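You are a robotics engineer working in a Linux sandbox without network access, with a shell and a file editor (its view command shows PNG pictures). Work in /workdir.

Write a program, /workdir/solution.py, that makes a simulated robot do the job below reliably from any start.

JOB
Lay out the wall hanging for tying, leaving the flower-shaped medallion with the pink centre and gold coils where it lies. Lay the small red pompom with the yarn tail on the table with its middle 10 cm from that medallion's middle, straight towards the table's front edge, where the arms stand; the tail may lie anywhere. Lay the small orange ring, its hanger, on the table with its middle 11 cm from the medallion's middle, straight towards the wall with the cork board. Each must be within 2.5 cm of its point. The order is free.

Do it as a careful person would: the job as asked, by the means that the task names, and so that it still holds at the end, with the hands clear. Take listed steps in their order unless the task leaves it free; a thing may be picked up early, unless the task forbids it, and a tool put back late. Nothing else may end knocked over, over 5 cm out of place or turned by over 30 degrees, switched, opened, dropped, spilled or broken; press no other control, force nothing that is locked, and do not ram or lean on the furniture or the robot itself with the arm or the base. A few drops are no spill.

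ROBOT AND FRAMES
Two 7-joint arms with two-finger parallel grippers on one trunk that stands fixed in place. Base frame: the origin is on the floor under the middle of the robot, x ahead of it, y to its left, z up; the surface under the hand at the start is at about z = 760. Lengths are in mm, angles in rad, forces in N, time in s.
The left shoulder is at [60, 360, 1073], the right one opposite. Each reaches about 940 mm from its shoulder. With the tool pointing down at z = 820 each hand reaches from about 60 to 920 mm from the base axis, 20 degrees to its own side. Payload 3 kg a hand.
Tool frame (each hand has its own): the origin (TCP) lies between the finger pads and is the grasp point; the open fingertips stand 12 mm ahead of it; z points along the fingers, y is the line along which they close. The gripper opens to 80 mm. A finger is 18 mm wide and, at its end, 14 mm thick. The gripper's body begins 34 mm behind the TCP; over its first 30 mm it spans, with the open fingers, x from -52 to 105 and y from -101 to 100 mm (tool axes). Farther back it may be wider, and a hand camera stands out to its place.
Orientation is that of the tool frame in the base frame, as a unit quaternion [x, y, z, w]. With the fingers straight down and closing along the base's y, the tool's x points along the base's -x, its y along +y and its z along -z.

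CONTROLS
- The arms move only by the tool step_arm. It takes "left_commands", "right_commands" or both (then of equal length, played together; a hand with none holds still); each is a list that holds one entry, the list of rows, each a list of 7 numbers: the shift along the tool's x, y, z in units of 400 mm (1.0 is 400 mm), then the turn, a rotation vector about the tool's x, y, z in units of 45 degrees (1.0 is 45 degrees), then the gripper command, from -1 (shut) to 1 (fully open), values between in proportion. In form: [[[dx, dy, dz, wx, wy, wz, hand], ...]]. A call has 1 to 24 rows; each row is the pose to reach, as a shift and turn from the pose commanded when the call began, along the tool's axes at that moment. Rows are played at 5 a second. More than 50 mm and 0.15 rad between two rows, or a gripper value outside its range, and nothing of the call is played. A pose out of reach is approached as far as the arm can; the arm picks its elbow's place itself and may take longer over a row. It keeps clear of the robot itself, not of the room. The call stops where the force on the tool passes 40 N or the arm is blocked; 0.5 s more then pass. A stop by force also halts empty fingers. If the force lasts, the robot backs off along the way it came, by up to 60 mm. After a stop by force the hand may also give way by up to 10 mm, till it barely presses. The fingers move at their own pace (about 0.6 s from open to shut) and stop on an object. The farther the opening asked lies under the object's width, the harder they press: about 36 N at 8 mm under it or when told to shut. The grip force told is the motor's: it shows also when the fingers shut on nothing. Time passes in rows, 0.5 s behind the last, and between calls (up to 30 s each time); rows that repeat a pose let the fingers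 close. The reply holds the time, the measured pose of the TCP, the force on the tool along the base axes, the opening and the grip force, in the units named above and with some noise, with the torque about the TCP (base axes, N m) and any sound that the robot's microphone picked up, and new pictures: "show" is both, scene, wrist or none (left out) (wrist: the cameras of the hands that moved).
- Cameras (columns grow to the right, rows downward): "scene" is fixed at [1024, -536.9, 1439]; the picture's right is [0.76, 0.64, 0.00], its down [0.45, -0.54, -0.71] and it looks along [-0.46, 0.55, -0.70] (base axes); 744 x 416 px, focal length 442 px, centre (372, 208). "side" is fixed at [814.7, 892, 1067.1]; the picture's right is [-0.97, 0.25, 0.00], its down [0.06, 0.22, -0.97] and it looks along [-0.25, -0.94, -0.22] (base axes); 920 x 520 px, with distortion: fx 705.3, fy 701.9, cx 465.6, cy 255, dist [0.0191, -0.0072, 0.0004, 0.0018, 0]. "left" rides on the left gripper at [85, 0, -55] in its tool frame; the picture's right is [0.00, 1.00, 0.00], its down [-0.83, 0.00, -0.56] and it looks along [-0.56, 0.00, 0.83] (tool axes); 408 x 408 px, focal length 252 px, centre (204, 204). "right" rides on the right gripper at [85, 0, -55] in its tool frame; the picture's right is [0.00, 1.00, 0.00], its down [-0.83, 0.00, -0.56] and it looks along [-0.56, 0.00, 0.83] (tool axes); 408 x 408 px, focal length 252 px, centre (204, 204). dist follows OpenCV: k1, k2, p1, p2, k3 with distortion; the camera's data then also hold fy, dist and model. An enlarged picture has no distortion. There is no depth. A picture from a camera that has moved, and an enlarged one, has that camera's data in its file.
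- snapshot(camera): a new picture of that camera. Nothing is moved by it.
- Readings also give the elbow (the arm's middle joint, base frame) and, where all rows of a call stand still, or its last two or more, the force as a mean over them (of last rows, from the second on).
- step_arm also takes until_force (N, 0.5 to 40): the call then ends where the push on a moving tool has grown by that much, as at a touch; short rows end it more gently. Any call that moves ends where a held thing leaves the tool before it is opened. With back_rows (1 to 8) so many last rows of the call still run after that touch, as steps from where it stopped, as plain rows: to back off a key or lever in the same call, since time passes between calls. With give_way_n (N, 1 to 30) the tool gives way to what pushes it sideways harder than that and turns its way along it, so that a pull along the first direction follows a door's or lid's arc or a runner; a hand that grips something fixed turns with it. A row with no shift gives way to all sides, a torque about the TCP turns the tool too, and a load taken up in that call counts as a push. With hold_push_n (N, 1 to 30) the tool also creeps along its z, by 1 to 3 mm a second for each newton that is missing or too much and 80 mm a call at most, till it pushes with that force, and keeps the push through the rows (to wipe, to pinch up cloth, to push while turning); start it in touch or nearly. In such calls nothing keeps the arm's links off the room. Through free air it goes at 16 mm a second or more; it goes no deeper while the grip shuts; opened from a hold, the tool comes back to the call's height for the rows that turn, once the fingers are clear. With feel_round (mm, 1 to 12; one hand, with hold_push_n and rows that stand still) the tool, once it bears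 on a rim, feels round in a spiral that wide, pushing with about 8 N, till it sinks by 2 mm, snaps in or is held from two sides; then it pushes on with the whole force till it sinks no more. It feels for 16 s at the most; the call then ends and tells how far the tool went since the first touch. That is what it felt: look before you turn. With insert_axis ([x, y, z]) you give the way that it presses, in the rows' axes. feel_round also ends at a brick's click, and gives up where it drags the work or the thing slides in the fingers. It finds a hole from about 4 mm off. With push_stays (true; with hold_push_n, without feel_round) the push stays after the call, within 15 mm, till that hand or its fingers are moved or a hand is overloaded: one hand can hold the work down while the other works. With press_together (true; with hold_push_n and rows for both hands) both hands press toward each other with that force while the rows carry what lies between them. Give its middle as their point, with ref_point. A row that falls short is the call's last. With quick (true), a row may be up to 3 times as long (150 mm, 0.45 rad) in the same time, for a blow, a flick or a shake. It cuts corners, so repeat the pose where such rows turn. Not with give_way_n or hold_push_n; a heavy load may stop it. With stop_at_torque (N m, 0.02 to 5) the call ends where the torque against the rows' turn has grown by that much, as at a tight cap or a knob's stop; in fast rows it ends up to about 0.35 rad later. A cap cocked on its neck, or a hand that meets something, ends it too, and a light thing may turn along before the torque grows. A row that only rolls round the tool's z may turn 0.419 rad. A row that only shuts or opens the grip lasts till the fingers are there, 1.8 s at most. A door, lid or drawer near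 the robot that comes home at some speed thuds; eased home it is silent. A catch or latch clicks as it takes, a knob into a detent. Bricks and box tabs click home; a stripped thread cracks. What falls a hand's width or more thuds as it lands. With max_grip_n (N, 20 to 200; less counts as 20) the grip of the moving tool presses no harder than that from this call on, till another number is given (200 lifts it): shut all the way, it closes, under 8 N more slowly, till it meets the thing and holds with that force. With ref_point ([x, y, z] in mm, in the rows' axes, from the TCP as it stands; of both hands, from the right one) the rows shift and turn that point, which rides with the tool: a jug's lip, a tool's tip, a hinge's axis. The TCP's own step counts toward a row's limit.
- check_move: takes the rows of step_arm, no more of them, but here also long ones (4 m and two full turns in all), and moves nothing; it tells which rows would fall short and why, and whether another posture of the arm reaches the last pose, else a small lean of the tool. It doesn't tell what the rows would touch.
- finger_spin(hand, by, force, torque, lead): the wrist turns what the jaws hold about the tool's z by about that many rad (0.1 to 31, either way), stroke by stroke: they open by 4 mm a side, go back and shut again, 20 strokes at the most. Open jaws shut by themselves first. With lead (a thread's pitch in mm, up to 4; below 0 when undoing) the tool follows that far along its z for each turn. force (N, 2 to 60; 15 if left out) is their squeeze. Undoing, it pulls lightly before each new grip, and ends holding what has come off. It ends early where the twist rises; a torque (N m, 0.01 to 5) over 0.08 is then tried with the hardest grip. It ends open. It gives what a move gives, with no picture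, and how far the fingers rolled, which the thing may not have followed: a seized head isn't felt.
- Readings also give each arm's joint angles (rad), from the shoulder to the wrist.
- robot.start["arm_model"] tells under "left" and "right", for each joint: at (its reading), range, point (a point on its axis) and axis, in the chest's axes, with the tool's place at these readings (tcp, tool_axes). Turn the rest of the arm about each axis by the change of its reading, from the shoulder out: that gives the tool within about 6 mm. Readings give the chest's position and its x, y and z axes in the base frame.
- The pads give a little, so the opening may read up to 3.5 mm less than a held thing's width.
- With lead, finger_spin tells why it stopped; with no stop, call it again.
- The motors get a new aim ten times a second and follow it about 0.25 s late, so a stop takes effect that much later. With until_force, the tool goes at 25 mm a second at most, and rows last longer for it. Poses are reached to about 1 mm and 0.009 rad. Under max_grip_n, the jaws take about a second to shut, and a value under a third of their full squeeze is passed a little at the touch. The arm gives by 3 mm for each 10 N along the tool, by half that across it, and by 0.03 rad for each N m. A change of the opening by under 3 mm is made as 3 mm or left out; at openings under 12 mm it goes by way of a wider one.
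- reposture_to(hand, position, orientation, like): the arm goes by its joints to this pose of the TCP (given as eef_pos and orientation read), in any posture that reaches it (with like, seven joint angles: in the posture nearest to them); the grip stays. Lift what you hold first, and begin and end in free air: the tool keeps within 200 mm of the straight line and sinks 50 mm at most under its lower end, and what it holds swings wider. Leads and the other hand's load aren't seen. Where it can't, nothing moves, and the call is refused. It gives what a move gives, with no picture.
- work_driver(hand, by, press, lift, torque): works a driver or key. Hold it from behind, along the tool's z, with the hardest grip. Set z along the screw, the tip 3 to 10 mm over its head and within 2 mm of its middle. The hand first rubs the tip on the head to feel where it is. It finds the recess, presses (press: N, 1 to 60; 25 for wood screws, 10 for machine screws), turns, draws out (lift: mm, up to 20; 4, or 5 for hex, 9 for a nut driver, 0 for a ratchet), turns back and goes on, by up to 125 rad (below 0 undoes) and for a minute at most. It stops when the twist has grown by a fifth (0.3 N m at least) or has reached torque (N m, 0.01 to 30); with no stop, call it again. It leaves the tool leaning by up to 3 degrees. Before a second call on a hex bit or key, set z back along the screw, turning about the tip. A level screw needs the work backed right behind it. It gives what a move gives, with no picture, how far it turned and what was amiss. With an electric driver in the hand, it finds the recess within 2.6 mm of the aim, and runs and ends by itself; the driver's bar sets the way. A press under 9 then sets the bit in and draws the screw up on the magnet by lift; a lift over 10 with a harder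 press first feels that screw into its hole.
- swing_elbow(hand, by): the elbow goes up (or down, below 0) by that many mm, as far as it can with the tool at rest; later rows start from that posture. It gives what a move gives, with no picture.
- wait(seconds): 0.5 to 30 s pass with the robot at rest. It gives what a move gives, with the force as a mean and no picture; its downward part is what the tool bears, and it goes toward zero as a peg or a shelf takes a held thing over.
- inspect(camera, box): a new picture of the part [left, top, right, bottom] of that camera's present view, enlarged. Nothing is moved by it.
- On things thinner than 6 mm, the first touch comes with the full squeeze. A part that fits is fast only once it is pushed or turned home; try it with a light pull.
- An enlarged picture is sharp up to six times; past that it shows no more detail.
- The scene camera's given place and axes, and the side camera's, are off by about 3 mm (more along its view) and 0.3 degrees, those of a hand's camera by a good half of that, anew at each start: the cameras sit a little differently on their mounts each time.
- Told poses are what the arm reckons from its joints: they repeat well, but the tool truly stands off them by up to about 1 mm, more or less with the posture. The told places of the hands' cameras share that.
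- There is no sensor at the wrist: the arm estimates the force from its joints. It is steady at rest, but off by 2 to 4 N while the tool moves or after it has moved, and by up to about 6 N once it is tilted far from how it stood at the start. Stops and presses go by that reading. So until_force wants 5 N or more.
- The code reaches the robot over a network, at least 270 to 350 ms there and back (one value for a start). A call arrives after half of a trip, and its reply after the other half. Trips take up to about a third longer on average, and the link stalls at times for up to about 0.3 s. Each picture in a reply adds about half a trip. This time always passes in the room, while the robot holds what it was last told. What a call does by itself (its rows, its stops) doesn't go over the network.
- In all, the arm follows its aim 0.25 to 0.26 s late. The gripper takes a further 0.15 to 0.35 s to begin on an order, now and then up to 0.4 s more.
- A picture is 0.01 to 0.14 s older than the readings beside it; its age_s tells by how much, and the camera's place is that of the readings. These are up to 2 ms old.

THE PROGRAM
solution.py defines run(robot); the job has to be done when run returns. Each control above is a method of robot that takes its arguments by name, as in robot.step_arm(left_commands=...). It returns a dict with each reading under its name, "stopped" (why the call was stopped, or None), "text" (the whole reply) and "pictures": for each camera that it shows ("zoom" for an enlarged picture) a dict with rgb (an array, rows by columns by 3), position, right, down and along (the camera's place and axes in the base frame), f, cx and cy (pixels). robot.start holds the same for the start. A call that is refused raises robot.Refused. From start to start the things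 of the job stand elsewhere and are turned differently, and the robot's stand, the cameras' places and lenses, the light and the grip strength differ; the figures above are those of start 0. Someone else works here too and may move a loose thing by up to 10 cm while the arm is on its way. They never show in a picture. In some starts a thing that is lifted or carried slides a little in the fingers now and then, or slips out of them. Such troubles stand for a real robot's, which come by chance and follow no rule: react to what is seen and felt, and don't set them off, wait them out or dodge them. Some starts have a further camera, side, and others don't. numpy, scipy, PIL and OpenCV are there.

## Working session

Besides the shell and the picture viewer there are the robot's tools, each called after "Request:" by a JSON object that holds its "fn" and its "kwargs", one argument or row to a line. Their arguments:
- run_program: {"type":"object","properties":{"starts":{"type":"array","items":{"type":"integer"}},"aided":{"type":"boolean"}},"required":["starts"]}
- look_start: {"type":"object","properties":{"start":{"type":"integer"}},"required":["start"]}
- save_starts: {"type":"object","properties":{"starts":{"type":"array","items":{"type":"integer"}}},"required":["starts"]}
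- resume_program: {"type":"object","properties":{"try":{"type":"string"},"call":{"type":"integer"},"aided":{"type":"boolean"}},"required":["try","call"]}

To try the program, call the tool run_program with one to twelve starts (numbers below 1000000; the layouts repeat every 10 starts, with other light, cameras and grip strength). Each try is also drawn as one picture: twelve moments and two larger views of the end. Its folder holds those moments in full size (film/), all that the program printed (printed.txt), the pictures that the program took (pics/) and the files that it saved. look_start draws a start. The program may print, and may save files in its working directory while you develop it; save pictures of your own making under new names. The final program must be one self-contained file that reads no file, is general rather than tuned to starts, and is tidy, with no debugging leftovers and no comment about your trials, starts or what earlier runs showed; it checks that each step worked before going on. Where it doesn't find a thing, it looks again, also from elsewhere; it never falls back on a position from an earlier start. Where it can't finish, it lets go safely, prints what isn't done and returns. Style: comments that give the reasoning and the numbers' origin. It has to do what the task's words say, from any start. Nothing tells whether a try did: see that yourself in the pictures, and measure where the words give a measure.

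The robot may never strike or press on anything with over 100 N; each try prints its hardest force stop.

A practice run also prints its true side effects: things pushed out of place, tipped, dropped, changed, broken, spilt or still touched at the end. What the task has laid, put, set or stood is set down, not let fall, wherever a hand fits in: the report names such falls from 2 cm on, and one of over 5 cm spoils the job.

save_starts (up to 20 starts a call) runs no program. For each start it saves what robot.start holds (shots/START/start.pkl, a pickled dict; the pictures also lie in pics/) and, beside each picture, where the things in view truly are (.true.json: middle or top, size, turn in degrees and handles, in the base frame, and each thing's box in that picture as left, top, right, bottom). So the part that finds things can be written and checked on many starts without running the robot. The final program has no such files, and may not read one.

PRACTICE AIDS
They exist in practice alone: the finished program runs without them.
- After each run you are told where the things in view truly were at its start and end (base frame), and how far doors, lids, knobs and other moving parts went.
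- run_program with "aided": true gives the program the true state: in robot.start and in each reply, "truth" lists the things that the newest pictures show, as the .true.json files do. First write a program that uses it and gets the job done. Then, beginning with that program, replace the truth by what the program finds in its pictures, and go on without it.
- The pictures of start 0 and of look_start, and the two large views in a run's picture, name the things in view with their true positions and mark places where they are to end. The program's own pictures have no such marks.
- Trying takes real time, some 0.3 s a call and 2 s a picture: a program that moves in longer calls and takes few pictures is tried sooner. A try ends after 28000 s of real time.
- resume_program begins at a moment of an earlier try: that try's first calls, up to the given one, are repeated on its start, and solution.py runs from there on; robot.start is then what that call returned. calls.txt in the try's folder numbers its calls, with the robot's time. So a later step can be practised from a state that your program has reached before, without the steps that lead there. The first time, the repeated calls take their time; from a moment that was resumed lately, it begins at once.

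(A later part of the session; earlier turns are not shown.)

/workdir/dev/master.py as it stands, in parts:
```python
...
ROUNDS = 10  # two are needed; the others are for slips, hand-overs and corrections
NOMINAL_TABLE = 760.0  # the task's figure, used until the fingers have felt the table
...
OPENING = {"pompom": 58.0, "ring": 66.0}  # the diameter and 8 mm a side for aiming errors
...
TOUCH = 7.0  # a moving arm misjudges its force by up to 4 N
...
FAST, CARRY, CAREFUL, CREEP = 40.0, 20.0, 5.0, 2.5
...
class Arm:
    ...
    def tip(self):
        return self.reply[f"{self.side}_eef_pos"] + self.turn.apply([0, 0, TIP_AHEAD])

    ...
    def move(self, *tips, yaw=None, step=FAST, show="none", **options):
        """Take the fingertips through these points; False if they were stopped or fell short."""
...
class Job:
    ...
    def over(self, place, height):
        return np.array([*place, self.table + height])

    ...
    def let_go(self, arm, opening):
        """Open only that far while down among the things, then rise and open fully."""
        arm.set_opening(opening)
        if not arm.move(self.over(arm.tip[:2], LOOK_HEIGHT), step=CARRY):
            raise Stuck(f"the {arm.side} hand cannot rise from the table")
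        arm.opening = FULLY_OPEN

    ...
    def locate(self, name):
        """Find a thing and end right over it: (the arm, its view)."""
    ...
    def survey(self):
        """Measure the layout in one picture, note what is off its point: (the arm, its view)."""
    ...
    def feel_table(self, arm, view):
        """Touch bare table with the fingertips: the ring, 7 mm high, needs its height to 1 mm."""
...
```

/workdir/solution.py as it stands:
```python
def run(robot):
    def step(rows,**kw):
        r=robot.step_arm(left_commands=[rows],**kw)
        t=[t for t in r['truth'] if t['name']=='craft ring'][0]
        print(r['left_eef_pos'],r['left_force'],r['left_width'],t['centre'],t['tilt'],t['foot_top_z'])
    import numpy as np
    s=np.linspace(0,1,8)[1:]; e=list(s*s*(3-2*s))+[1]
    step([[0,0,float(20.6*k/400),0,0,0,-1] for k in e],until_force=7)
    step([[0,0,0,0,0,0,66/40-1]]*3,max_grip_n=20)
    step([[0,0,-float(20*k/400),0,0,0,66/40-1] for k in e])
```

```bash
cd /workdir && cat dev/master.py
```

```text
"""Lay out a wall hanging: the red pompom in front of the pink medallion, the orange ring behind.

Every picture is redrawn as a plan of the table, where a thing is known by its colour and its
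size in mm. Far cameras only suggest where to look; a hand's camera measures from close by.
The job is a loop: survey the layout, fetch one thing that is off its point, survey again. So a
thing that was moved by someone else, or that slipped, is simply fetched from where it now lies.

Lengths are in mm, angles in rad, forces in N. Places on the table are (x, y) in the base frame.
"""

import cv2
import numpy as np
from numpy.linalg import norm
from scipy.spatial.transform import Rotation

# --- The job -----------------------------------------------------------------------------------
BEHIND_MEDALLION = {"pompom": -100.0, "ring": 110.0}  # the task's measures, towards the wall
GOOD_ENOUGH = 12.0  # half of the task's 25 mm; the other half is left for the camera's error
ROUNDS = 10  # two are needed; the others are for slips, hand-overs and corrections
NOMINAL_TABLE = 760.0  # the task's figure, used until the fingers have felt the table
WORK_AREA = ((200.0, -850.0), (1000.0, 850.0))  # corners of what the arms' 920 mm can cover

# --- The things: sizes as they lie on the table ------------------------------------------------
RADIUS = {"medallion": 63.0, "pompom": 21.0, "ring": 24.5}
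MIDDLE_HEIGHT = {"medallion": 5.0, "pompom": 16.0, "ring": 3.7}
FLAT_HEIGHT = 10.0  # medallions, coils, bangles and rings are no higher than this

# --- Gripping ----------------------------------------------------------------------------------
FULLY_OPEN = 80.0
TIP_AHEAD = 12.0  # the fingertips stand this far ahead of the TCP
FINGER_WIDTH = 18.0
OPENING = {"pompom": 58.0, "ring": 66.0}  # the diameter and 8 mm a side for aiming errors
TIP_HEIGHT = {"pompom": 4.0, "ring": 0.8}  # over the table: well under the thing's widest part
HELD_WIDTH = {"pompom": (2.5, 38.0), "ring": (40.0, 54.0)}  # yarn squashes, the ring doesn't
SQUEEZE = 20.0  # the gentlest grip there is, and plenty for a few grams
TOUCH = 7.0  # a moving arm misjudges its force by up to 4 N

# --- Heights of the fingertips over the table --------------------------------------------------
SEARCH_HEIGHT = 260.0  # over everything on the table; the camera takes in 0.5 m
SURVEY_HEIGHT = 170.0  # the whole layout, 250 mm long, fits into one picture
LOOK_HEIGHT = 110.0  # a thing and the room for the fingers round it are seen, fingers not in it
HOVER_HEIGHT = 45.0  # just over a pompom, for a last look

# --- Motion: the longest step of a row, at five rows a second ----------------------------------
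FAST, CARRY, CAREFUL, CREEP = 40.0, 20.0, 5.0, 2.5
TURN_STEP = 0.12  # a row may turn by 0.15
CALL_ROWS = 23  # a call takes 24 rows, and the last repeats the pose for the arm to settle
MAX_LEAN = np.radians(15)  # leaning more brings the camera, 105 mm out, down on flat things

CELL = 1.5  # a plan's resolution: a fifth of the ring's thickness
SURE = 0.35  # least score of a find: midway between a blurred true thing and its look-alikes


class Stuck(Exception):
    """The job cannot be finished."""


# ================================================================================================
# Seeing
# ================================================================================================

def ramp(value, zero, one):
    """0 at `zero`, 1 at `one` and in proportion between: a threshold that bears noise."""
    return np.clip((value - zero) / (one - zero), 0.0, 1.0)


def direction(angle):
    return np.array([np.cos(angle), np.sin(angle)])


def grid_over(low, high):
    """The (x, y) of each cell of a plan with these corners."""
    return np.stack(np.mgrid[low[0]:high[0]:CELL, low[1]:high[1]:CELL], axis=-1)


def band(plan, inner, outer, eighth=None):
    """For each cell, the plan's mean between two radii round it, or over an eighth of that."""
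    cells = int(outer / CELL) + 1
    x, y = np.mgrid[-cells:cells + 1, -cells:cells + 1] * CELL
    kernel = ramp(np.hypot(x, y), inner - CELL, inner) * ramp(np.hypot(x, y), outer + CELL, outer)
    if eighth is not None:
        kernel *= np.floor(np.arctan2(y, x) / (np.pi / 4)) % 8 == eighth
    return cv2.filter2D(plan, -1, kernel / kernel.sum(), borderType=cv2.BORDER_CONSTANT)


def all_round(plan, inner, outer):
    """The mean that six of a band's eight eighths reach, so that a quarter may be hidden."""
    return np.sort([band(plan, inner, outer, eighth) for eighth in range(8)], axis=0)[2]


def peak(grid, score, fit):
    """The best score, and its place refined by `fit`, which falls off evenly round a thing."""
    best = np.unravel_index(np.argmax(score), score.shape)
    near = norm(grid - grid[best], axis=-1) < 12
    top = fit[near] >= 0.97 * fit[near].max()
    return float(score[best]), grid[near][top].mean(axis=0)


class View:
    """One picture, sorted into the colours that matter and laid over the table."""

    def __init__(self, picture, table):
        self.table = table
        self.origin = np.array(picture["position"], float)
        self.axes = np.array([picture[axis] for axis in ("right", "down", "along")], float)
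        self.focal = np.array([picture["f"], picture.get("fy", picture["f"])], float)
        self.centre = np.array([picture["cx"], picture["cy"]], float) - 0.5  # to array indices
        self.distortion = picture.get("dist", np.zeros(5))

        # The white table fills most of a picture: dividing by it removes cast and exposure.
        rgb = np.asarray(picture["rgb"], np.float32)
        high, low = rgb.max(axis=2), rgb.min(axis=2)
        burnt_out = high >= 250
        pale = (high - low < 0.3 * high) & (high > 0.8 * np.median(high)) & ~burnt_out
        white = np.median(rgb[pale], axis=0) if pale.mean() > 0.02 else np.float32(255)
        hue, saturation, self.brightness = cv2.split(cv2.cvtColor(rgb / white, cv2.COLOR_RGB2HSV))
        hue = (hue + 180) % 360 - 180  # degrees, with red in the middle
        saturation *= ramp(self.brightness, 0.03, 0.10)  # the colour of black is only grain

        # Hue and saturation of the materials: red yarn 0 and 0.95, pink card -26 and 0.45, gold
        # paper 32 and 0.4, the ring 30 and 0.8. Blur lowers the saturation of what is thin, and
        # orange turns yellow (60) where sunshine burns out the red channel.
        self.red = ramp(abs(hue), 16, 10) * ramp(saturation, 0.5, 0.7)
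        self.pink = ramp(abs(hue + 26), 22, 14) * ramp(abs(saturation - 0.45), 0.3, 0.16)
        self.gold = ramp(abs(hue - 32), 22, 14) * ramp(saturation, 0.12, 0.28)
        too_yellow = hue - np.where(burnt_out, np.float32(60), np.float32(38))
        self.orange = ramp(hue, 6, 14) * ramp(too_yellow, 8, 0) * ramp(saturation, 0.25, 0.65)
        self.coloured = ramp(saturation, 0.15, 0.35)
        self.in_sight = np.ones_like(self.brightness)

    def plans(self, grid, height, *layers):
        """The layers as seen from above, true to scale at that height over the table."""
        points = np.dstack([grid, np.full(grid.shape[:2], self.table + height)])
        right, down, along = np.moveaxis((points - self.origin) @ self.axes.T, -1, 0)
        x, y = right / np.maximum(along, 1.0), down / np.maximum(along, 1.0)
        k1, k2, p1, p2, k3 = self.distortion
        r2 = np.minimum(x * x + y * y, 2.0)  # far outside the picture the polynomial folds back
        gain = 1 + r2 * (k1 + r2 * (k2 + r2 * k3))
        bent = np.dstack([x * gain + 2 * p1 * x * y + p2 * (r2 + 2 * x * x),
                          y * gain + 2 * p2 * x * y + p1 * (r2 + 2 * y * y)])
        pixels = np.clip(bent * self.focal + self.centre, -9, 9999).astype(np.float32)
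        return [cv2.remap(layer, pixels, None, cv2.INTER_LINEAR) for layer in layers]

    def match(self, name, area):
        """The best (score, place) for the thing between the area's corners; a full match is 1."""
        matcher = {"medallion": self._medallion, "pompom": self._pompom, "ring": self._ring}[name]
        return matcher(grid_over(*area), MIDDLE_HEIGHT[name])

    def find(self, name, near):
        """The thing's place, or None. The area takes in a move of 100 mm and the thing's size."""
        score, place = self.match(name, (near - 180, near + 180))
        return place if score >= SURE else None

    def _medallion(self, grid, height):
        # Pink card from 15 to 31 mm out, and coils all round from 35 to 63 mm. Plain pink card
        # has no coils, and other medallions no pink. Holes and gaps leave the coils' band 60 % gold.
        pink, gold = self.plans(grid, height, self.pink, self.gold)
        score = np.minimum(band(pink, 17, 28) / 0.8, all_round(gold, 38, 60) / 0.6)
        return peak(grid, score, band(pink, 0, 31) + band(gold, 35, RADIUS["medallion"]))

    def _ring(self, grid, height):
        # Orange from 17 to 24.5 mm out and neither inside nor outside. Bangles are larger, coils
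        # smaller and duller, and a medallion's middle has colour all round it.
        orange, coloured = self.plans(grid, height, self.orange, self.coloured)
        score = (all_round(orange, 18, 24) - band(orange, 0, 11) - band(orange, 31, 37)
                 - 0.5 * band(coloured, 31, 60))
        return peak(grid, score, band(orange, 18, 24))

    def _pompom(self, grid, height):
        # A red ball of the right size: the ball of yarn is more than twice as large. Opening the
        # mask by 13 mm takes off the tail, trimmings and bangles.
        red, in_sight = self.plans(grid, height, self.red, self.in_sight)
        brush = cv2.getStructuringElement(cv2.MORPH_ELLIPSE, (9, 9))
        mask = cv2.morphologyEx(np.uint8(cv2.blur(red, (3, 3)) > 0.5), cv2.MORPH_OPEN, brush)
        whole = cv2.erode(in_sight, None, borderType=cv2.BORDER_CONSTANT, borderValue=0) > 0.99
        count, labels = cv2.connectedComponents(mask)
        best = (0.0, None)
        for blob in (labels == label for label in range(1, count)):
            if not whole[blob].all():  # cut off by the picture's edge, so its size is unknown
                continue
            place = grid[blob].mean(axis=0)
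            # In the plan a ball is an ellipse, drawn out by the slant of the view.
            ray = np.array([*place, self.table + height]) - self.origin
            radii = 2 * np.sqrt(np.linalg.eigvalsh(np.cov(grid[blob].T)))
            radii[1] *= abs(ray[2]) / norm(ray)
            score = 1 - 2 * abs(radii / RADIUS["pompom"] - 1).max()
            if score > best[0]:
                best = (float(score), place)
        return best

    def clutter(self, grid):
        """1 where anything lies on the table or nothing is seen, 0 where the table is bare."""
        # Grey things show as darker than their surroundings; soft shadows don't.
        coloured, brightness, in_sight = self.plans(
            grid, FLAT_HEIGHT / 2, self.coloured, self.brightness, self.in_sight)
        surroundings = cv2.morphologyEx(brightness, cv2.MORPH_CLOSE, np.ones((15, 15), np.uint8))
        dark = ramp(brightness / (surroundings + 0.01), 0.75, 0.5)
        return np.maximum.reduce([coloured, dark, 1 - in_sight])

    def front_edge(self):
        """(Length seen, heading of the way from the table's front edge to the wall behind it)."""
        # From the middle of the reach towards the robot, the first sharp drop in brightness (by
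        # a seventh within 9 mm) is the edge. Shadows and sun patches fade over several cm.
        grid = grid_over((120, -700), (480, 700))
        brightness, in_sight = self.plans(grid, 0.0, self.brightness, self.in_sight)
        smooth = cv2.blur(brightness, (5, 3))
        drop = ((smooth[:-6] < 0.86 * smooth[6:]) & (in_sight[:-6] > 0.99))[::-1]
        columns = np.flatnonzero(drop.any(axis=0))
        points = grid[:-6][::-1][drop.argmax(axis=0)[columns], columns]
        # Arms in front of the edge give stray points: take the line with most points within 6 mm.
        best = (0.0, 0.0)
        for heading in np.radians(np.arange(-30, 30.1, 0.25)):
            depths = np.sort(points @ direction(heading))
            on_line = np.searchsorted(depths, depths + 6) - np.arange(len(depths))
            best = max(best, (CELL * on_line.max(initial=0), heading))
        return best


# ================================================================================================
# Moving
# ================================================================================================

def attitude(yaw, lean):
    """Fingers down, the camera looking along `yaw`, the fingertips leaning out that way."""
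    return Rotation.from_euler("ZY", np.stack([yaw, np.pi - lean], axis=-1))


def resample(states, measure, at):
    return np.stack([np.interp(at, measure, column) for column in states.T], axis=-1)


class Arm:
    """One arm, steered by the point between its fingertips."""

    def __init__(self, robot, side):
        self.robot, self.side = robot, side
        self.opening = FULLY_OPEN
        self.reply = robot.start

        model = robot.start["arm_model"][side]
        shoulder, elbow, wrist = np.array(model["point"])[[1, 3, 4]]
        self.shoulder = robot.start["chest position"] + shoulder @ robot.start["chest axes"]
        # 12 mm short of the fully stretched arm, where it follows its aim badly.
        self.span = norm(elbow - shoulder) + norm(wrist - elbow) - 12
        hand = model["tcp"] - wrist
        self.hand_length = abs(hand @ model["axis"][6]) + TIP_AHEAD
        self.hand_offset = norm(np.cross(hand, model["axis"][6]))

    @property
    def turn(self):
        return Rotation.from_quat(self.reply[f"{self.side}_orientation"])

    @property
    def tip(self):
        return self.reply[f"{self.side}_eef_pos"] + self.turn.apply([0, 0, TIP_AHEAD])

    @property
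    def width(self):
        return self.reply[f"{self.side}_width"]

    def distance(self, place):
        return norm(place - self.shoulder[:2])

    def bearing(self, place):
        """The yaw at which the hand is in line with its arm."""
        x, y = place - self.shoulder[:2]
        return np.arctan2(y, x)

    def lean_for(self, tip, yaw):
        """The least lean with which the fingertips reach that point; infinite if none does."""
        leans = np.linspace(0, MAX_LEAN, 31)
        fingers = attitude(np.full_like(leans, yaw), leans).apply([0, 0, 1])
        to_hand = tip - self.hand_length * fingers - self.shoulder
        # The wrist joint stands off the hand's axis, on the shoulder's side.
        across = norm(np.cross(to_hand, fingers), axis=1) - self.hand_offset
        reaches = np.hypot(across, np.sum(to_hand * fingers, axis=1)) <= self.span
        return leans[reaches.argmax()] if reaches.any() else np.inf

    def move(self, *tips, yaw=None, step=FAST, show="none", **options):
        """Take the fingertips through these points; False if they were stopped or fell short."""
        side_axis, fingers = self.turn.apply([[0, 1, 0], [0, 0, 1]])
< truncated lines 283-332 >
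...============

class Job:
    def __init__(self, robot):
        self.robot = robot
        self.arms = [Arm(robot, "left"), Arm(robot, "right")]
        self.working = None  # the arm that is over the table; the other one is parked
        self.table = NOMINAL_TABLE
        self.heading = 0.0  # from the front edge to the wall; the robot faces about that way
        self.last_seen = {}
        self.unfinished = list(BEHIND_MEDALLION)

    def do(self):
        views = self.views(self.robot.start)
        length, heading = max(view.front_edge() for view in views)
        if length > 350:  # longer than any straight part of an arm
            self.heading = heading
        for name in RADIUS:
            places = self.candidates(name, views)
            if places:
                self.last_seen[name] = places[0]

        self.feel_table(*self.survey())
        for _ in range(ROUNDS):
            self.survey()
            if not self.unfinished:
                return
            # A thing that lies on the other's point goes first; if both do, one is put aside.
            free = [name for name in self.unfinished if not self.point_taken(name)]
            self.fetch((free or self.unfinished)[0], aside=not free)
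        self.survey()
        if self.unfinished:
            raise Stuck("it did not come to lie on its point")

    def point(self, name):
        return self.last_seen["medallion"] + BEHIND_MEDALLION[name] * direction(self.heading)

    def point_taken(self, name):
        """Whether the other thing lies where this one and its open fingers have to go."""
        other = "ring" if name == "pompom" else "pompom"
        room = OPENING[name] / 2 + FINGER_WIDTH + RADIUS[other]
        return other in self.last_seen and norm(self.last_seen[other] - self.point(name)) < room

    def over(self, place, height):
        return np.array([*place, self.table + height])

    # --- The arms --------------------------------------------------------------------------------

    def nearest_arm(self, place):
        return min(self.arms, key=lambda arm: arm.distance(place))

    def arm_for(self, place):
        """The arm on the medallion's side if it gets there upright, else the nearer one."""
        arm = self.nearest_arm(self.last_seen.get("medallion", place))
        upright = arm.lean_for(self.over(place, 0), arm.bearing(place)) == 0
        return arm if upright else self.nearest_arm(place)

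    def go(self, arm, place, height, yaw, show="none"):
        """A move through free air, with the other arm parked on its own side."""
        if arm is not self.working:
            other = self.arms[arm is self.arms[0]]
            # Over the table's front, 200 mm outside its shoulder: clear of the other's reach.
            park = other.shoulder[:2] + [330, np.copysign(200, other.shoulder[1])]
            if not other.move(self.over(park, SEARCH_HEIGHT), yaw=other.bearing(park)):
                raise Stuck(f"the {other.side} arm cannot be moved out of the way")
            self.working = arm
        arm.move(self.over(place, height), yaw=yaw, show=show)
        if arm.reply["stopped"]:
            raise Stuck(f"the {arm.side} arm met something: {arm.reply['stopped']}")

    def let_go(self, arm, opening):
        """Open only that far while down among the things, then rise and open fully."""
        arm.set_opening(opening)
        if not arm.move(self.over(arm.tip[:2], LOOK_HEIGHT), step=CARRY):
            raise Stuck(f"the {arm.side} hand cannot rise from the table")
        arm.opening = FULLY_OPEN

    # --- Looking ---------------------------------------------------------------------------------

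    def views(self, reply):
        return [View(picture, self.table) for picture in reply["pictures"].values()]

    def look(self, arm, place, height, yaw):
        self.go(arm, place, height, yaw, show="wrist")
        return View(arm.reply["pictures"][arm.side], self.table)

    def candidates(self, name, views):
        """The places where these views suggest the thing, the likeliest first."""
        matches = sorted((view.match(name, WORK_AREA) for view in views), key=lambda m: -m[0])
        return [place for score, place in matches if score >= SURE]

    def guesses(self, name):
        """Where to look, taking ever more trouble: last place, fixed cameras, the whole table."""
        if name in self.last_seen:
            yield self.last_seen.pop(name)
        for camera in ("scene", "side"):
            if camera in self.robot.start["pictures"]:
                yield from self.candidates(name, self.views(self.robot.snapshot(camera=camera)))
        # The pictures of this sweep overlap, and the moving arms uncover the scene camera's view.
        for x, y in ((520, 450), (520, 150), (340, 150), (340, 450),
                     (520, -450), (520, -150), (340, -150), (340, -450)):
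            place = np.array([x, y], float)
            arm = self.nearest_arm(place)
            self.go(arm, place, SEARCH_HEIGHT, 0.0, show="both")
            yield from self.candidates(name, self.views(arm.reply))

    def locate(self, name):
        """Find a thing and end right over it: (the arm, its view)."""
        for place in self.guesses(name):
            for _ in range(3):  # follow it if it lies off the middle of the picture
                arm = self.arm_for(place)
                if arm.lean_for(self.over(place, 0), arm.bearing(place)) > MAX_LEAN:
                    break
                view = self.look(arm, place, LOOK_HEIGHT, arm.bearing(place))
                aimed_at, place = place, view.find(name, place)
                if place is None:
                    break
                if norm(place - aimed_at) < 30:
                    self.last_seen[name] = place
                    return arm, view
        raise Stuck(f"the {name} is not to be seen within the arms' reach")

    def survey(self):
        """Measure the layout in one picture, note what is off its point: (the arm, its view)."""
        for _ in range(4):
            if "medallion" not in self.last_seen:
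                self.locate("medallion")
            expected = self.last_seen.pop("medallion")
            arm = self.nearest_arm(expected)
            # The camera looks ahead: from 80 mm before the medallion it has it in the middle.
            view = self.look(arm, expected - 80 * direction(self.heading), SURVEY_HEIGHT,
                             self.heading)
            medallion = view.find("medallion", expected)
            if medallion is not None:
                self.last_seen["medallion"] = medallion
                if norm(medallion - expected) < 30:
                    break
        else:
            raise Stuck("the medallion cannot be measured")

        self.unfinished = []
        for name in BEHIND_MEDALLION:
            place = view.find(name, medallion)
            if place is not None:
                self.last_seen[name] = place
                print(f"The {name} lies {norm(place - self.point(name)):.0f} mm from its point.")
            if place is None or norm(place - self.point(name)) > GOOD_ENOUGH:
                self.unfinished.append(name)
        return arm, view

    # --- Choosing --------------------------------------------------------------------------------

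    def bare_spot(self, view, near):
        """A place close to `near` with bare table all round it, as far as open fingers reach."""
        grid = grid_over(near - 170, near + 170)
        crowding = 1 - band(1 - view.clutter(grid), 0, 60)
        cost = crowding + norm(grid - near, axis=-1) / 5000  # 1 % of clutter weighs as 50 mm
        return grid[np.unravel_index(np.argmin(cost), cost.shape)]

    def free_yaw(self, arm, view, name, failed):
        """The yaw at which the open fingers come down farthest from the thing's neighbours."""
        place = self.last_seen[name]
        grid = grid_over(place - 90, place + 90)
        clutter = view.clutter(grid)

        def cost(yaw):
            # A finger is 14 mm thick at its end and 22 mm at a pompom's height; what lies within
            # 12 mm of that counts too, and the less the farther off it is.
            along = abs((grid - place) @ direction(yaw))
            out = abs((grid - place) @ direction(yaw + np.pi / 2)) - OPENING[name] / 2
            weight = ramp(along - FINGER_WIDTH / 2, 12, 0) * ramp(out - 22, 12, 0) * (out > -2)
            covered = np.sum(weight * clutter) / np.sum(weight)
            repeated = sum(np.cos(yaw - old) ** 16 for old in failed)  # within about 20 degrees
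            return (covered + 0.1 * repeated + 0.01 * abs(yaw - self.heading)
                    + 0.1 * arm.lean_for(self.over(place, 0), yaw))

        # Half a turn holds every grasp, and this half is within the last joint's range.
        return min(arm.bearing(place) + np.radians(np.arange(-90, 91, 6)), key=cost)

    def route(self, start, end):
        """The way from start to end, bent round the medallion so that nothing can fall on it."""
        centre = self.last_seen["medallion"]
        clear = RADIUS["medallion"] + RADIUS["ring"] + 12
        clear = min(clear, norm(end - centre))
        points = np.array([start, end])
        for _ in range(4):  # each pass spreads the points evenly and pushes them out again
            way = np.r_[0, np.cumsum(norm(np.diff(points, axis=0), axis=1) + 1e-6)]
            points = resample(points, way, np.linspace(0, way[-1], 40))
            outward = points[1:] - centre + 1e-3
            points[1:] = centre + outward * np.maximum(1, clear / norm(outward, axis=1))[:, None]
        return points

    # --- Handling --------------------------------------------------------------------------------

    def feel_table(self, arm, view):
        """Touch bare table with the fingertips: the ring, 7 mm high, needs its height to 1 mm."""
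        spot = self.bare_spot(view, self.point("pompom") - 50 * direction(self.heading))
        self.go(arm, spot, HOVER_HEIGHT, self.heading)
        arm.move(self.over(spot, 15), step=CAREFUL, until_force=TOUCH)
        if not arm.reply["stopped"]:
            arm.move(self.over(spot, -HOVER_HEIGHT), step=CREEP, until_force=TOUCH)
        if not arm.reply["stopped"]:
            raise Stuck("the table is not where it should be")
        self.table = arm.tip[2]
        self.let_go(arm, FULLY_OPEN)

    def holds(self, arm, name):
        least, most = HELD_WIDTH[name]
        return least < arm.width < most

    def grasp(self, arm, view, name, failed):
        """Come down round the thing and shut the fingers; True if it is then held."""
        place = self.last_seen[name]
        yaw = self.free_yaw(arm, view, name, failed)
        arm.opening = OPENING[name]
        last_look = self.look(arm, place, HOVER_HEIGHT, yaw).find(name, place)
        if last_look is not None:
            self.last_seen[name] = last_look
        if last_look is None or norm(last_look - place) > 10:  # more than two looks differ
            print(f"The {name} is no longer where it was.")
            return False

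        if not arm.move(self.over(last_look, TIP_HEIGHT[name]), step=CAREFUL, until_force=TOUCH):
            # A finger is on something. Just over a flat thing the fingers can still shut.
            print(f"A finger met something beside the {name}.")
            arm.move(arm.tip + [0, 0, 1.5], step=CAREFUL)
        if arm.tip[2] < self.table + FLAT_HEIGHT + 4:
            arm.set_opening(0.0)
            if self.holds(arm, name):
                return True
        print(f"The fingers did not get the {name}.")
        failed.append(yaw)
        return False

    def carry(self, arm, name, target):
        """Carry the held thing to the target and set it on the table; False if it was lost."""
        route = self.route(arm.tip[:2], target)
        # Low, so that a slip is a short fall: 10 mm over flat things, or 8 mm over the pompom
        # if the fingers, 50 mm to each side, pass it.
        lift = FLAT_HEIGHT + 10
        if name != "pompom" and "pompom" in self.last_seen:
            if norm(route - self.last_seen["pompom"], axis=1).min() < RADIUS["pompom"] + 60:
                lift = 2 * MIDDLE_HEIGHT["pompom"] + 8
        path = [self.over(place, TIP_HEIGHT[name] + lift) for place in route]

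        if not (arm.move(path[0], step=2 * CAREFUL) and self.holds(arm, name)):
            return False
        # Along the front edge, the fingers have room to open beside the medallion.
        if not (arm.move(*path[1:], yaw=self.heading, step=CARRY) and self.holds(arm, name)):
            return False
        self.lower(arm, name)
        return self.holds(arm, name)

    def lower(self, arm, name):
        """Down to the height of the grasp, or to a touch if the thing has slid in the fingers."""
        arm.move(self.over(arm.tip[:2], TIP_HEIGHT[name]), step=CAREFUL, until_force=TOUCH)

    def fetch(self, name, aside):
        """Bring a thing to its point, or else to bare table from where it can be brought there."""
        failed = []
        for _ in range(4):
            arm, view = self.locate(name)
            target = self.point(name)
            if aside or arm.lean_for(self.over(target, 0), self.heading) > MAX_LEAN:
                if not aside and arm is self.nearest_arm(self.last_seen["medallion"]):
                    raise Stuck(f"the {name}'s point is out of reach")
                # 480 mm ahead and between the shoulders, both arms are at ease.
                middle = np.array([480.0, 0.0])
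                target = self.bare_spot(self.look(arm, middle, SURVEY_HEIGHT, 0.0), middle)
                arm, view = self.locate(name)

            held = self.grasp(arm, view, name, failed)
            laid = held and self.carry(arm, name, target)
            if held:
                self.last_seen[name] = arm.tip[:2]
            if held and not laid:
                print(f"The {name} did not get there: {arm.reply['stopped'] or 'it was lost'}.")
                if self.holds(arm, name):
                    self.lower(arm, name)
            self.let_go(arm, OPENING[name])
            if laid:
                return

    def give_up(self):
        """Set down whatever is held and take the hand clear of the table."""
        arm = self.working
        if arm is None:
            return
        for name in BEHIND_MEDALLION:
            if arm.opening == 0 and self.holds(arm, name):
                self.lower(arm, name)
        self.let_go(arm, max(arm.opening, OPENING["ring"]))


def run(robot):
    job = Job(robot)
    try:
        job.do()
        print("Done: the pompom and the ring lie on their points.")
    except (Stuck, robot.Refused) as trouble:
        print(f"Not done: the {' and the '.join(job.unfinished)} ({trouble}).")
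        try:
            job.give_up()
        except (Stuck, robot.Refused) as further:
            print(f"The hand is not clear of the table ({further}).")
```

```bash
cd /workdir && cat dev/build.sh && cat dev/logwrap.py && ls dev runs | head -100
```

```text
#!/bin/bash
# build.sh final | dev [extra.py]
cd /workdir
if [ "$1" = final ]; then cp dev/master.py solution.py; else cat dev/master.py dev/logwrap.py $2 > solution.py; fi


# ---- development only ----
_run = run
def run(robot):
    import builtins
    f = open("log.txt", "w"); n = [0]
    class Proxy:
        start = robot.start
        Refused = robot.Refused
        def __getattr__(self, name):
            fn = getattr(robot, name)
            def call(**kw):
                kw = HOOK(name, kw, n[0] + 1, robot)
                r = fn(**kw); n[0] += 1
                s = "left" if "left_commands" in kw else "right" if "right_commands" in kw else None
                if s:
                    rows = kw[s + "_commands"][0]
                    e = Rotation.from_quat(r[s + "_orientation"]); y, z = e.apply([[0, 1, 0], [0, 0, 1]])
                    extra = [l for l in r["text"].split("\n") if not l.startswith(("left", "right", "chest", "time", "stops so far"))]
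                    f.write(f"{n[0]:3d} t{r['time']:6.1f} {s[0]} {len(rows):2d} {r[s+'_eef_pos']} yaw {np.degrees(np.arctan2(-y[0], y[1])):.0f} lean {np.degrees(np.arccos(min(1,-z[2]))):.1f} F{r[s+'_force']} w{r[s+'_width']} {'U' if 'until_force' in kw else ''} {kw.get('show','')} {r['stopped'] or ''} {' | '.join(extra)[:200]}\n")
                    for t in r.get("truth") or []:
                        if "centre" in t and t["name"] in ("craft ring", "pompom") and norm(np.array(t["centre"][:2]) - r[s + "_eef_pos"][:2]) < 60:
                            f.write(f"          {t['name']} {t['centre']} tilt {t.get('tilt')} {t.get('foot_top_z')}\n")
                else:
                    f.write(f"{n[0]:3d} {name} {kw}\n")
                f.flush()
                return r
            return call
    def pr(*a):
        builtins.print(*a); f.write("    >> " + " ".join(map(str, a)) + "\n")
    globals()["print"] = pr
    _run(Proxy())
def HOOK(name, kw, n, robot):
    return kw
dev:
build.sh
close.py
col.py
crops.py
data.py
edgeview.py
evalv.py
logwrap.py
m1.png
m2.png
master.py
mont.py
runmont.py
summ.py
vision.py

runs:
002_start0
003_start0
003_start8
007_start8
008_start100
008_start101
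008_start102
008_start103
008_start104
008_start105
009_start105
010_start105
```

```bash
cd /workdir && sed -n 275,340p dev/master.py; cat runs/008_start105/log.txt; cat dev/summ.py; ls runs/008_start105
```

```text
        across = norm(np.cross(to_hand, fingers), axis=1) - self.hand_offset
        reaches = np.hypot(across, np.sum(to_hand * fingers, axis=1)) <= self.span
        return leans[reaches.argmax()] if reaches.any() else np.inf

    def move(self, *tips, yaw=None, step=FAST, show="none", **options):
        """Take the fingertips through these points; False if they were stopped or fell short."""
        side_axis, fingers = self.turn.apply([[0, 1, 0], [0, 0, 1]])
        yaw_now = np.arctan2(-side_axis[0], side_axis[1])
        yaw = yaw_now if yaw is None else yaw

        # States are (x, y, z, yaw, lean). A lean lowers the fingers' corners, so they go higher.
        corners = np.array([self.tip, *tips])
        way = np.r_[0, np.cumsum(norm(np.diff(corners, axis=0), axis=1) + 1e-6)]
        points = resample(corners, way, np.linspace(0, way[-1], 60))
        yaws = np.linspace(yaw_now, yaw, len(points))
        leans = np.minimum([self.lean_for(*pair) for pair in zip(points, yaws)], MAX_LEAN)
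        states = np.c_[points, yaws, leans]
        states[1:, 2] += FINGER_WIDTH / 2 * np.sin(leans[1:])
        states[0, 4] = np.arcsin(fingers[:2] @ direction(yaw_now))

        # Each call eases in and out; its peak speed is 1.5 times its mean.
        change = np.diff(states, axis=0)
        rows_each = np.maximum(norm(change[:, :3], axis=1) / step,
                               norm(change[:, 3:], axis=1) / TURN_STEP)
        measure = np.r_[0, np.cumsum(1.5 * rows_each + 1e-6)]
        calls = int(np.ceil(measure[-1] / CALL_ROWS))
        share = np.linspace(0, 1, int(np.ceil(measure[-1] / calls)) + 1)[1:]
        eased = np.r_[share ** 2 * (3 - 2 * share), 1]
        for call in range(calls):
            rows = self._rows(resample(states, measure, (call + eased) / calls * measure[-1]))
            self._play(rows, show if call == calls - 1 else "none", **options)
            if self.reply["stopped"]:
                return False
        return norm(self.tip - states[-1, :3]) < 5  # poses are reached to about 1 mm

    def set_opening(self, opening):
        """Work the fingers; rows that do nothing else last until the fingers are there."""
        self.opening = opening
        self._play([[0.0] * 6] * 3, "none", max_grip_n=SQUEEZE)

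    def _rows(self, states):
        turns = attitude(states[:, 3], states[:, 4])
        tcps = states[:, :3] - turns.apply([0, 0, TIP_AHEAD])
        shifts = self.turn.inv().apply(tcps - self.reply[f"{self.side}_eef_pos"])
        return np.c_[shifts / 400, (self.turn.inv() * turns).as_rotvec() / (np.pi / 4)].tolist()

    def _play(self, rows, show, **options):
        grip = 2 * self.opening / FULLY_OPEN - 1
        options[f"{self.side}_commands"] = [[[*row, grip] for row in rows]]
        if show != "none":
            options["show"] = show
        self.reply = self.robot.step_arm(**options)


# ================================================================================================
# The job
# ================================================================================================

class Job:
    def __init__(self, robot):
        self.robot = robot
        self.arms = [Arm(robot, "left"), Arm(robot, "right")]
        self.working = None  # the arm that is over the table; the other one is parked
        self.table = NOMINAL_TABLE
        self.heading = 0.0  # from the front edge to the wall; the robot faces about that way
        self.last_seen = {}
  1 t   7.3 r 20 [389.6, -559.8, 1032.0] yaw -31 lean 0.2 F[1.0, 0.1, -0.4] w80.0    
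  2 t   9.9 l  9 [601.7, 236.3, 942.3] yaw -0 lean 0.2 F[-1.6, 1.0, 1.6] w80.0  wrist  
  3 t  12.3 l  6 [558.0, 234.4, 816.7] yaw -0 lean 0.4 F[-2.7, 0.5, -1.2] w80.0    
  4 t  15.2 l 10 [558.6, 234.1, 787.3] yaw -0 lean 0.1 F[-1.4, 0.8, 0.7] w80.0 U   
  5 t  18.5 l 20 [559.4, 233.7, 772.8] yaw -0 lean 0.1 F[0.4, 0.5, -1.0] w80.0 U  stopped in row 12 (left hand): the force on the tool changed by as much as was asked; the commanded pose now lies on the row's line, as far along as the tool got stopped in row 12 (left hand): the force on the tool changed by as much as was asked; the commanded pose now lies on the row's line, as far along as the tool got
  6 t  20.0 l  3 [559.3, 233.5, 772.8] yaw -0 lean 0.1 F[0.2, 0.3, -1.0] w80.0    
  7 t  22.8 l 10 [558.7, 233.9, 882.5] yaw -0 lean 0.2 F[-1.5, 0.3, 0.0] w80.0    
  8 t  24.5 l  4 [603.0, 235.7, 943.0] yaw -0 lean 0.4 F[-2.2, 0.2, 0.1] w80.0  wrist  
  9 t  27.5 l  9 [603.9, 56.1, 883.0] yaw -29 lean 0.1 F[-2.4, 0.8, 1.1] w80.0  wrist  
 10 t  30.6 l  8 [607.2, 66.3, 817.1] yaw -58 lean 0.3 F[-2.0, -0.2, 0.4] w57.0  wrist  
 11 t  34.5 l 14 [607.5, 64.3, 777.0] yaw -58 lean 0.2 F[-1.8, 0.4, 0.1] w57.0 U   
 12 t  39.2 l  3 [607.4, 64.3, 777.4] yaw -58 lean 0.2 F[-1.9, 0.4, 0.2] w6.1    
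 13 t  40.9 l  4 [607.4, 64.0, 796.6] yaw -58 lean 0.2 F[-2.4, -0.4, -1.2] w6.1    
 14 t  44.7 l 15 [583.0, 236.2, 796.8] yaw -0 lean 0.2 F[-1.6, -1.3, 0.5] w6.1    
 15 t  47.2 l  8 [583.1, 236.7, 777.2] yaw -0 lean 0.2 F[-1.0, -0.7, 1.3] w6.1 U   
 16 t  49.6 l  3 [583.1, 236.7, 777.3] yaw -0 lean 0.2 F[-1.1, -0.8, 0.6] w57.6    
 17 t  52.3 l  9 [582.6, 236.3, 882.3] yaw -0 lean 0.4 F[-0.5, 0.5, 0.6] w57.6    
 18 t  54.0 l  4 [601.6, 236.9, 942.9] yaw -0 lean 0.3 F[-1.4, 0.7, 0.7] w79.6  wrist  
    >> The pompom lies 1 mm from its point.
 19 t  57.7 l 13 [620.7, -64.8, 882.9] yaw -37 lean 0.3 F[-0.3, -0.3, 0.8] w79.6  wrist  
 20 t  60.6 l  9 [622.5, -62.1, 818.0] yaw -1 lean 0.4 F[0.6, 0.1, -0.9] w66.1  wrist  
 21 t  64.7 l 15 [623.4, -60.4, 773.9] yaw -1 lean 0.3 F[-0.1, 1.0, -0.2] w66.1 U   
 22 t  67.1 l  3 [623.4, -60.4, 774.1] yaw -1 lean 0.3 F[0.0, 1.1, 0.1] w47.2    
 23 t  68.9 l  4 [623.2, -60.5, 793.4] yaw -1 lean 0.3 F[-0.3, 1.1, 0.0] w47.2    
 24 t  72.6 l 14 [707.1, 87.9, 793.5] yaw -0 lean 0.6 F[-3.1, 1.3, -0.5] w47.2    
 25 t  76.2 l 14 [792.5, 234.9, 793.8] yaw -0 lean 0.2 F[-3.0, 0.8, 0.2] w47.2    
 26 t  78.7 l  8 [792.3, 234.7, 774.1] yaw -0 lean 0.3 F[-2.0, -0.4, 2.9] w47.2 U   
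 27 t  80.6 l  3 [792.1, 234.6, 773.3] yaw -0 lean 0.1 F[-2.5, -0.8, 0.7] w66.1    
 28 t  83.5 l 10 [792.7, 235.2, 883.2] yaw -0 lean 0.4 F[-0.3, -0.5, -0.5] w66.3    
 29 t  86.2 l  9 [601.8, 234.7, 942.0] yaw -0 lean 0.2 F[-0.3, 0.7, -0.7] w80.0  wrist  
    >> The pompom lies 1 mm from its point.
    >> The ring lies 8 mm from its point.
    >> Done: the pompom and the ring lie on their points.
import pickle,json,glob,numpy as np,sys
for s in map(int,sys.argv[1:]):
    d=pickle.load(open(f'shots/{s}/start.pkl','rb'))
    th={}
    for f in glob.glob(f'shots/{s}/pics/*.true.json'):
        for t in json.load(open(f))['things']:
            th.setdefault(t['name'],[]).append((f.split('_')[-1][:-10],t))
    print('== ',s,list(d['pictures']),d['left_eef_pos'],d['right_eef_pos'],d['chest position'],d['pictures']['scene']['position'],d['pictures']['scene']['along'],d['pictures']['scene']['f'],d['pictures']['scene']['rgb'].shape,d['pictures']['left']['f'],d['pictures']['left']['rgb'].shape)
    for n in ['craft table','bangle medallion','pompom','red yarn tail','craft ring','half-made medallion']:
        if n in th:
            t=dict(th[n][0][1]);t.pop('box',None);t.pop('name')
            print('  ',n,[a for a,b in th[n]],t)
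        else: print('  ',n,'NONE')
    print('   others',[n for n in th if n not in ['craft table','bangle medallion','pompom','red yarn tail','craft ring','half-made medallion']])
calls.txt
film
film.png
log.txt
pics
printed.txt
solution.py
```

```bash
cd /workdir && cp dev/master.py dev/master_v1.py && python - <<'EOF'
import re
p='dev/master.py'
s=open(p).read()
def rep(a,b):
    global s
    assert s.count(a)==1,(s.count(a),a)
    s=s.replace(a,b)
rep('''NOMINAL_TABLE = 760.0  # the task's figure, used until the fingers have felt the table
''','''NOMINAL_TABLE = 760.0  # the task's figure; the fingers feel for the table if grasps fail
''')
rep('''TIP_HEIGHT = {"pompom": 4.0, "ring": 0.8}  # over the table: well under the thing's widest part
''','''RELEASE = {"pompom": 52.0, "ring": 57.0}  # 4 or 5 mm a side: too little for a thing to roll off
TIP_HEIGHT = {"pompom": 4.0, "ring": 0.6}  # over the table: well under the thing's widest part
''')
rep('''FAST, CARRY, CAREFUL, CREEP = 40.0, 20.0, 5.0, 2.5''','''FAST, CARRY, CAREFUL, CREEP = 40.0, 20.0, 5.0, 1.2''')
rep('''        self.table = NOMINAL_TABLE
''','''        self.table, self.table_felt = NOMINAL_TABLE, False
''')
rep('''        self.feel_table(*self.survey())
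        for _ in range(ROUNDS):''','''        for _ in range(ROUNDS):''')
rep('''    def feel_table(self, arm, view):
        """Touch bare table with the fingertips: the ring, 7 mm high, needs its height to 1 mm."""
        spot''','''    def feel_table(self):
        """Touch bare table with the fingertips: the ring, 7 mm high, needs its height to 2 mm."""
        arm, view = self.survey()
        spot''')
rep('''        self.table = arm.tip[2]
''','''        self.table, self.table_felt = arm.tip[2], True
''')
rep('''        """Down to the height of the grasp, or to a touch if the thing has slid in the fingers."""
        arm.move(self.over(arm.tip[:2], TIP_HEIGHT[name]), step=CAREFUL, until_force=TOUCH)
''','''        """Down to the table, or to a touch if the thing has slid in the fingers."""
        # 1 mm short of the grasp's height: pressed on the table, a thing springs aside when freed.
        arm.move(self.over(arm.tip[:2], TIP_HEIGHT[name] + 1), step=CAREFUL, until_force=TOUCH)
''')
rep('''        failed = []
        for _ in range(4):
            arm, view = self.locate(name)
''','''        failed = []  # the yaws of the grasps that came to nothing
        for _ in range(4):
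            if len(failed) >= 2 and not self.table_felt:
                self.feel_table()
            arm, view = self.locate(name)
''')
rep('''            self.let_go(arm, OPENING[name])
            if laid:''','''            self.let_go(arm, RELEASE[name] if laid else OPENING[name])
            if laid:''')
open(p,'w').write(s)
EOF
dev/build.sh dev && python -c "import solution"
```

```text
(no output)
```

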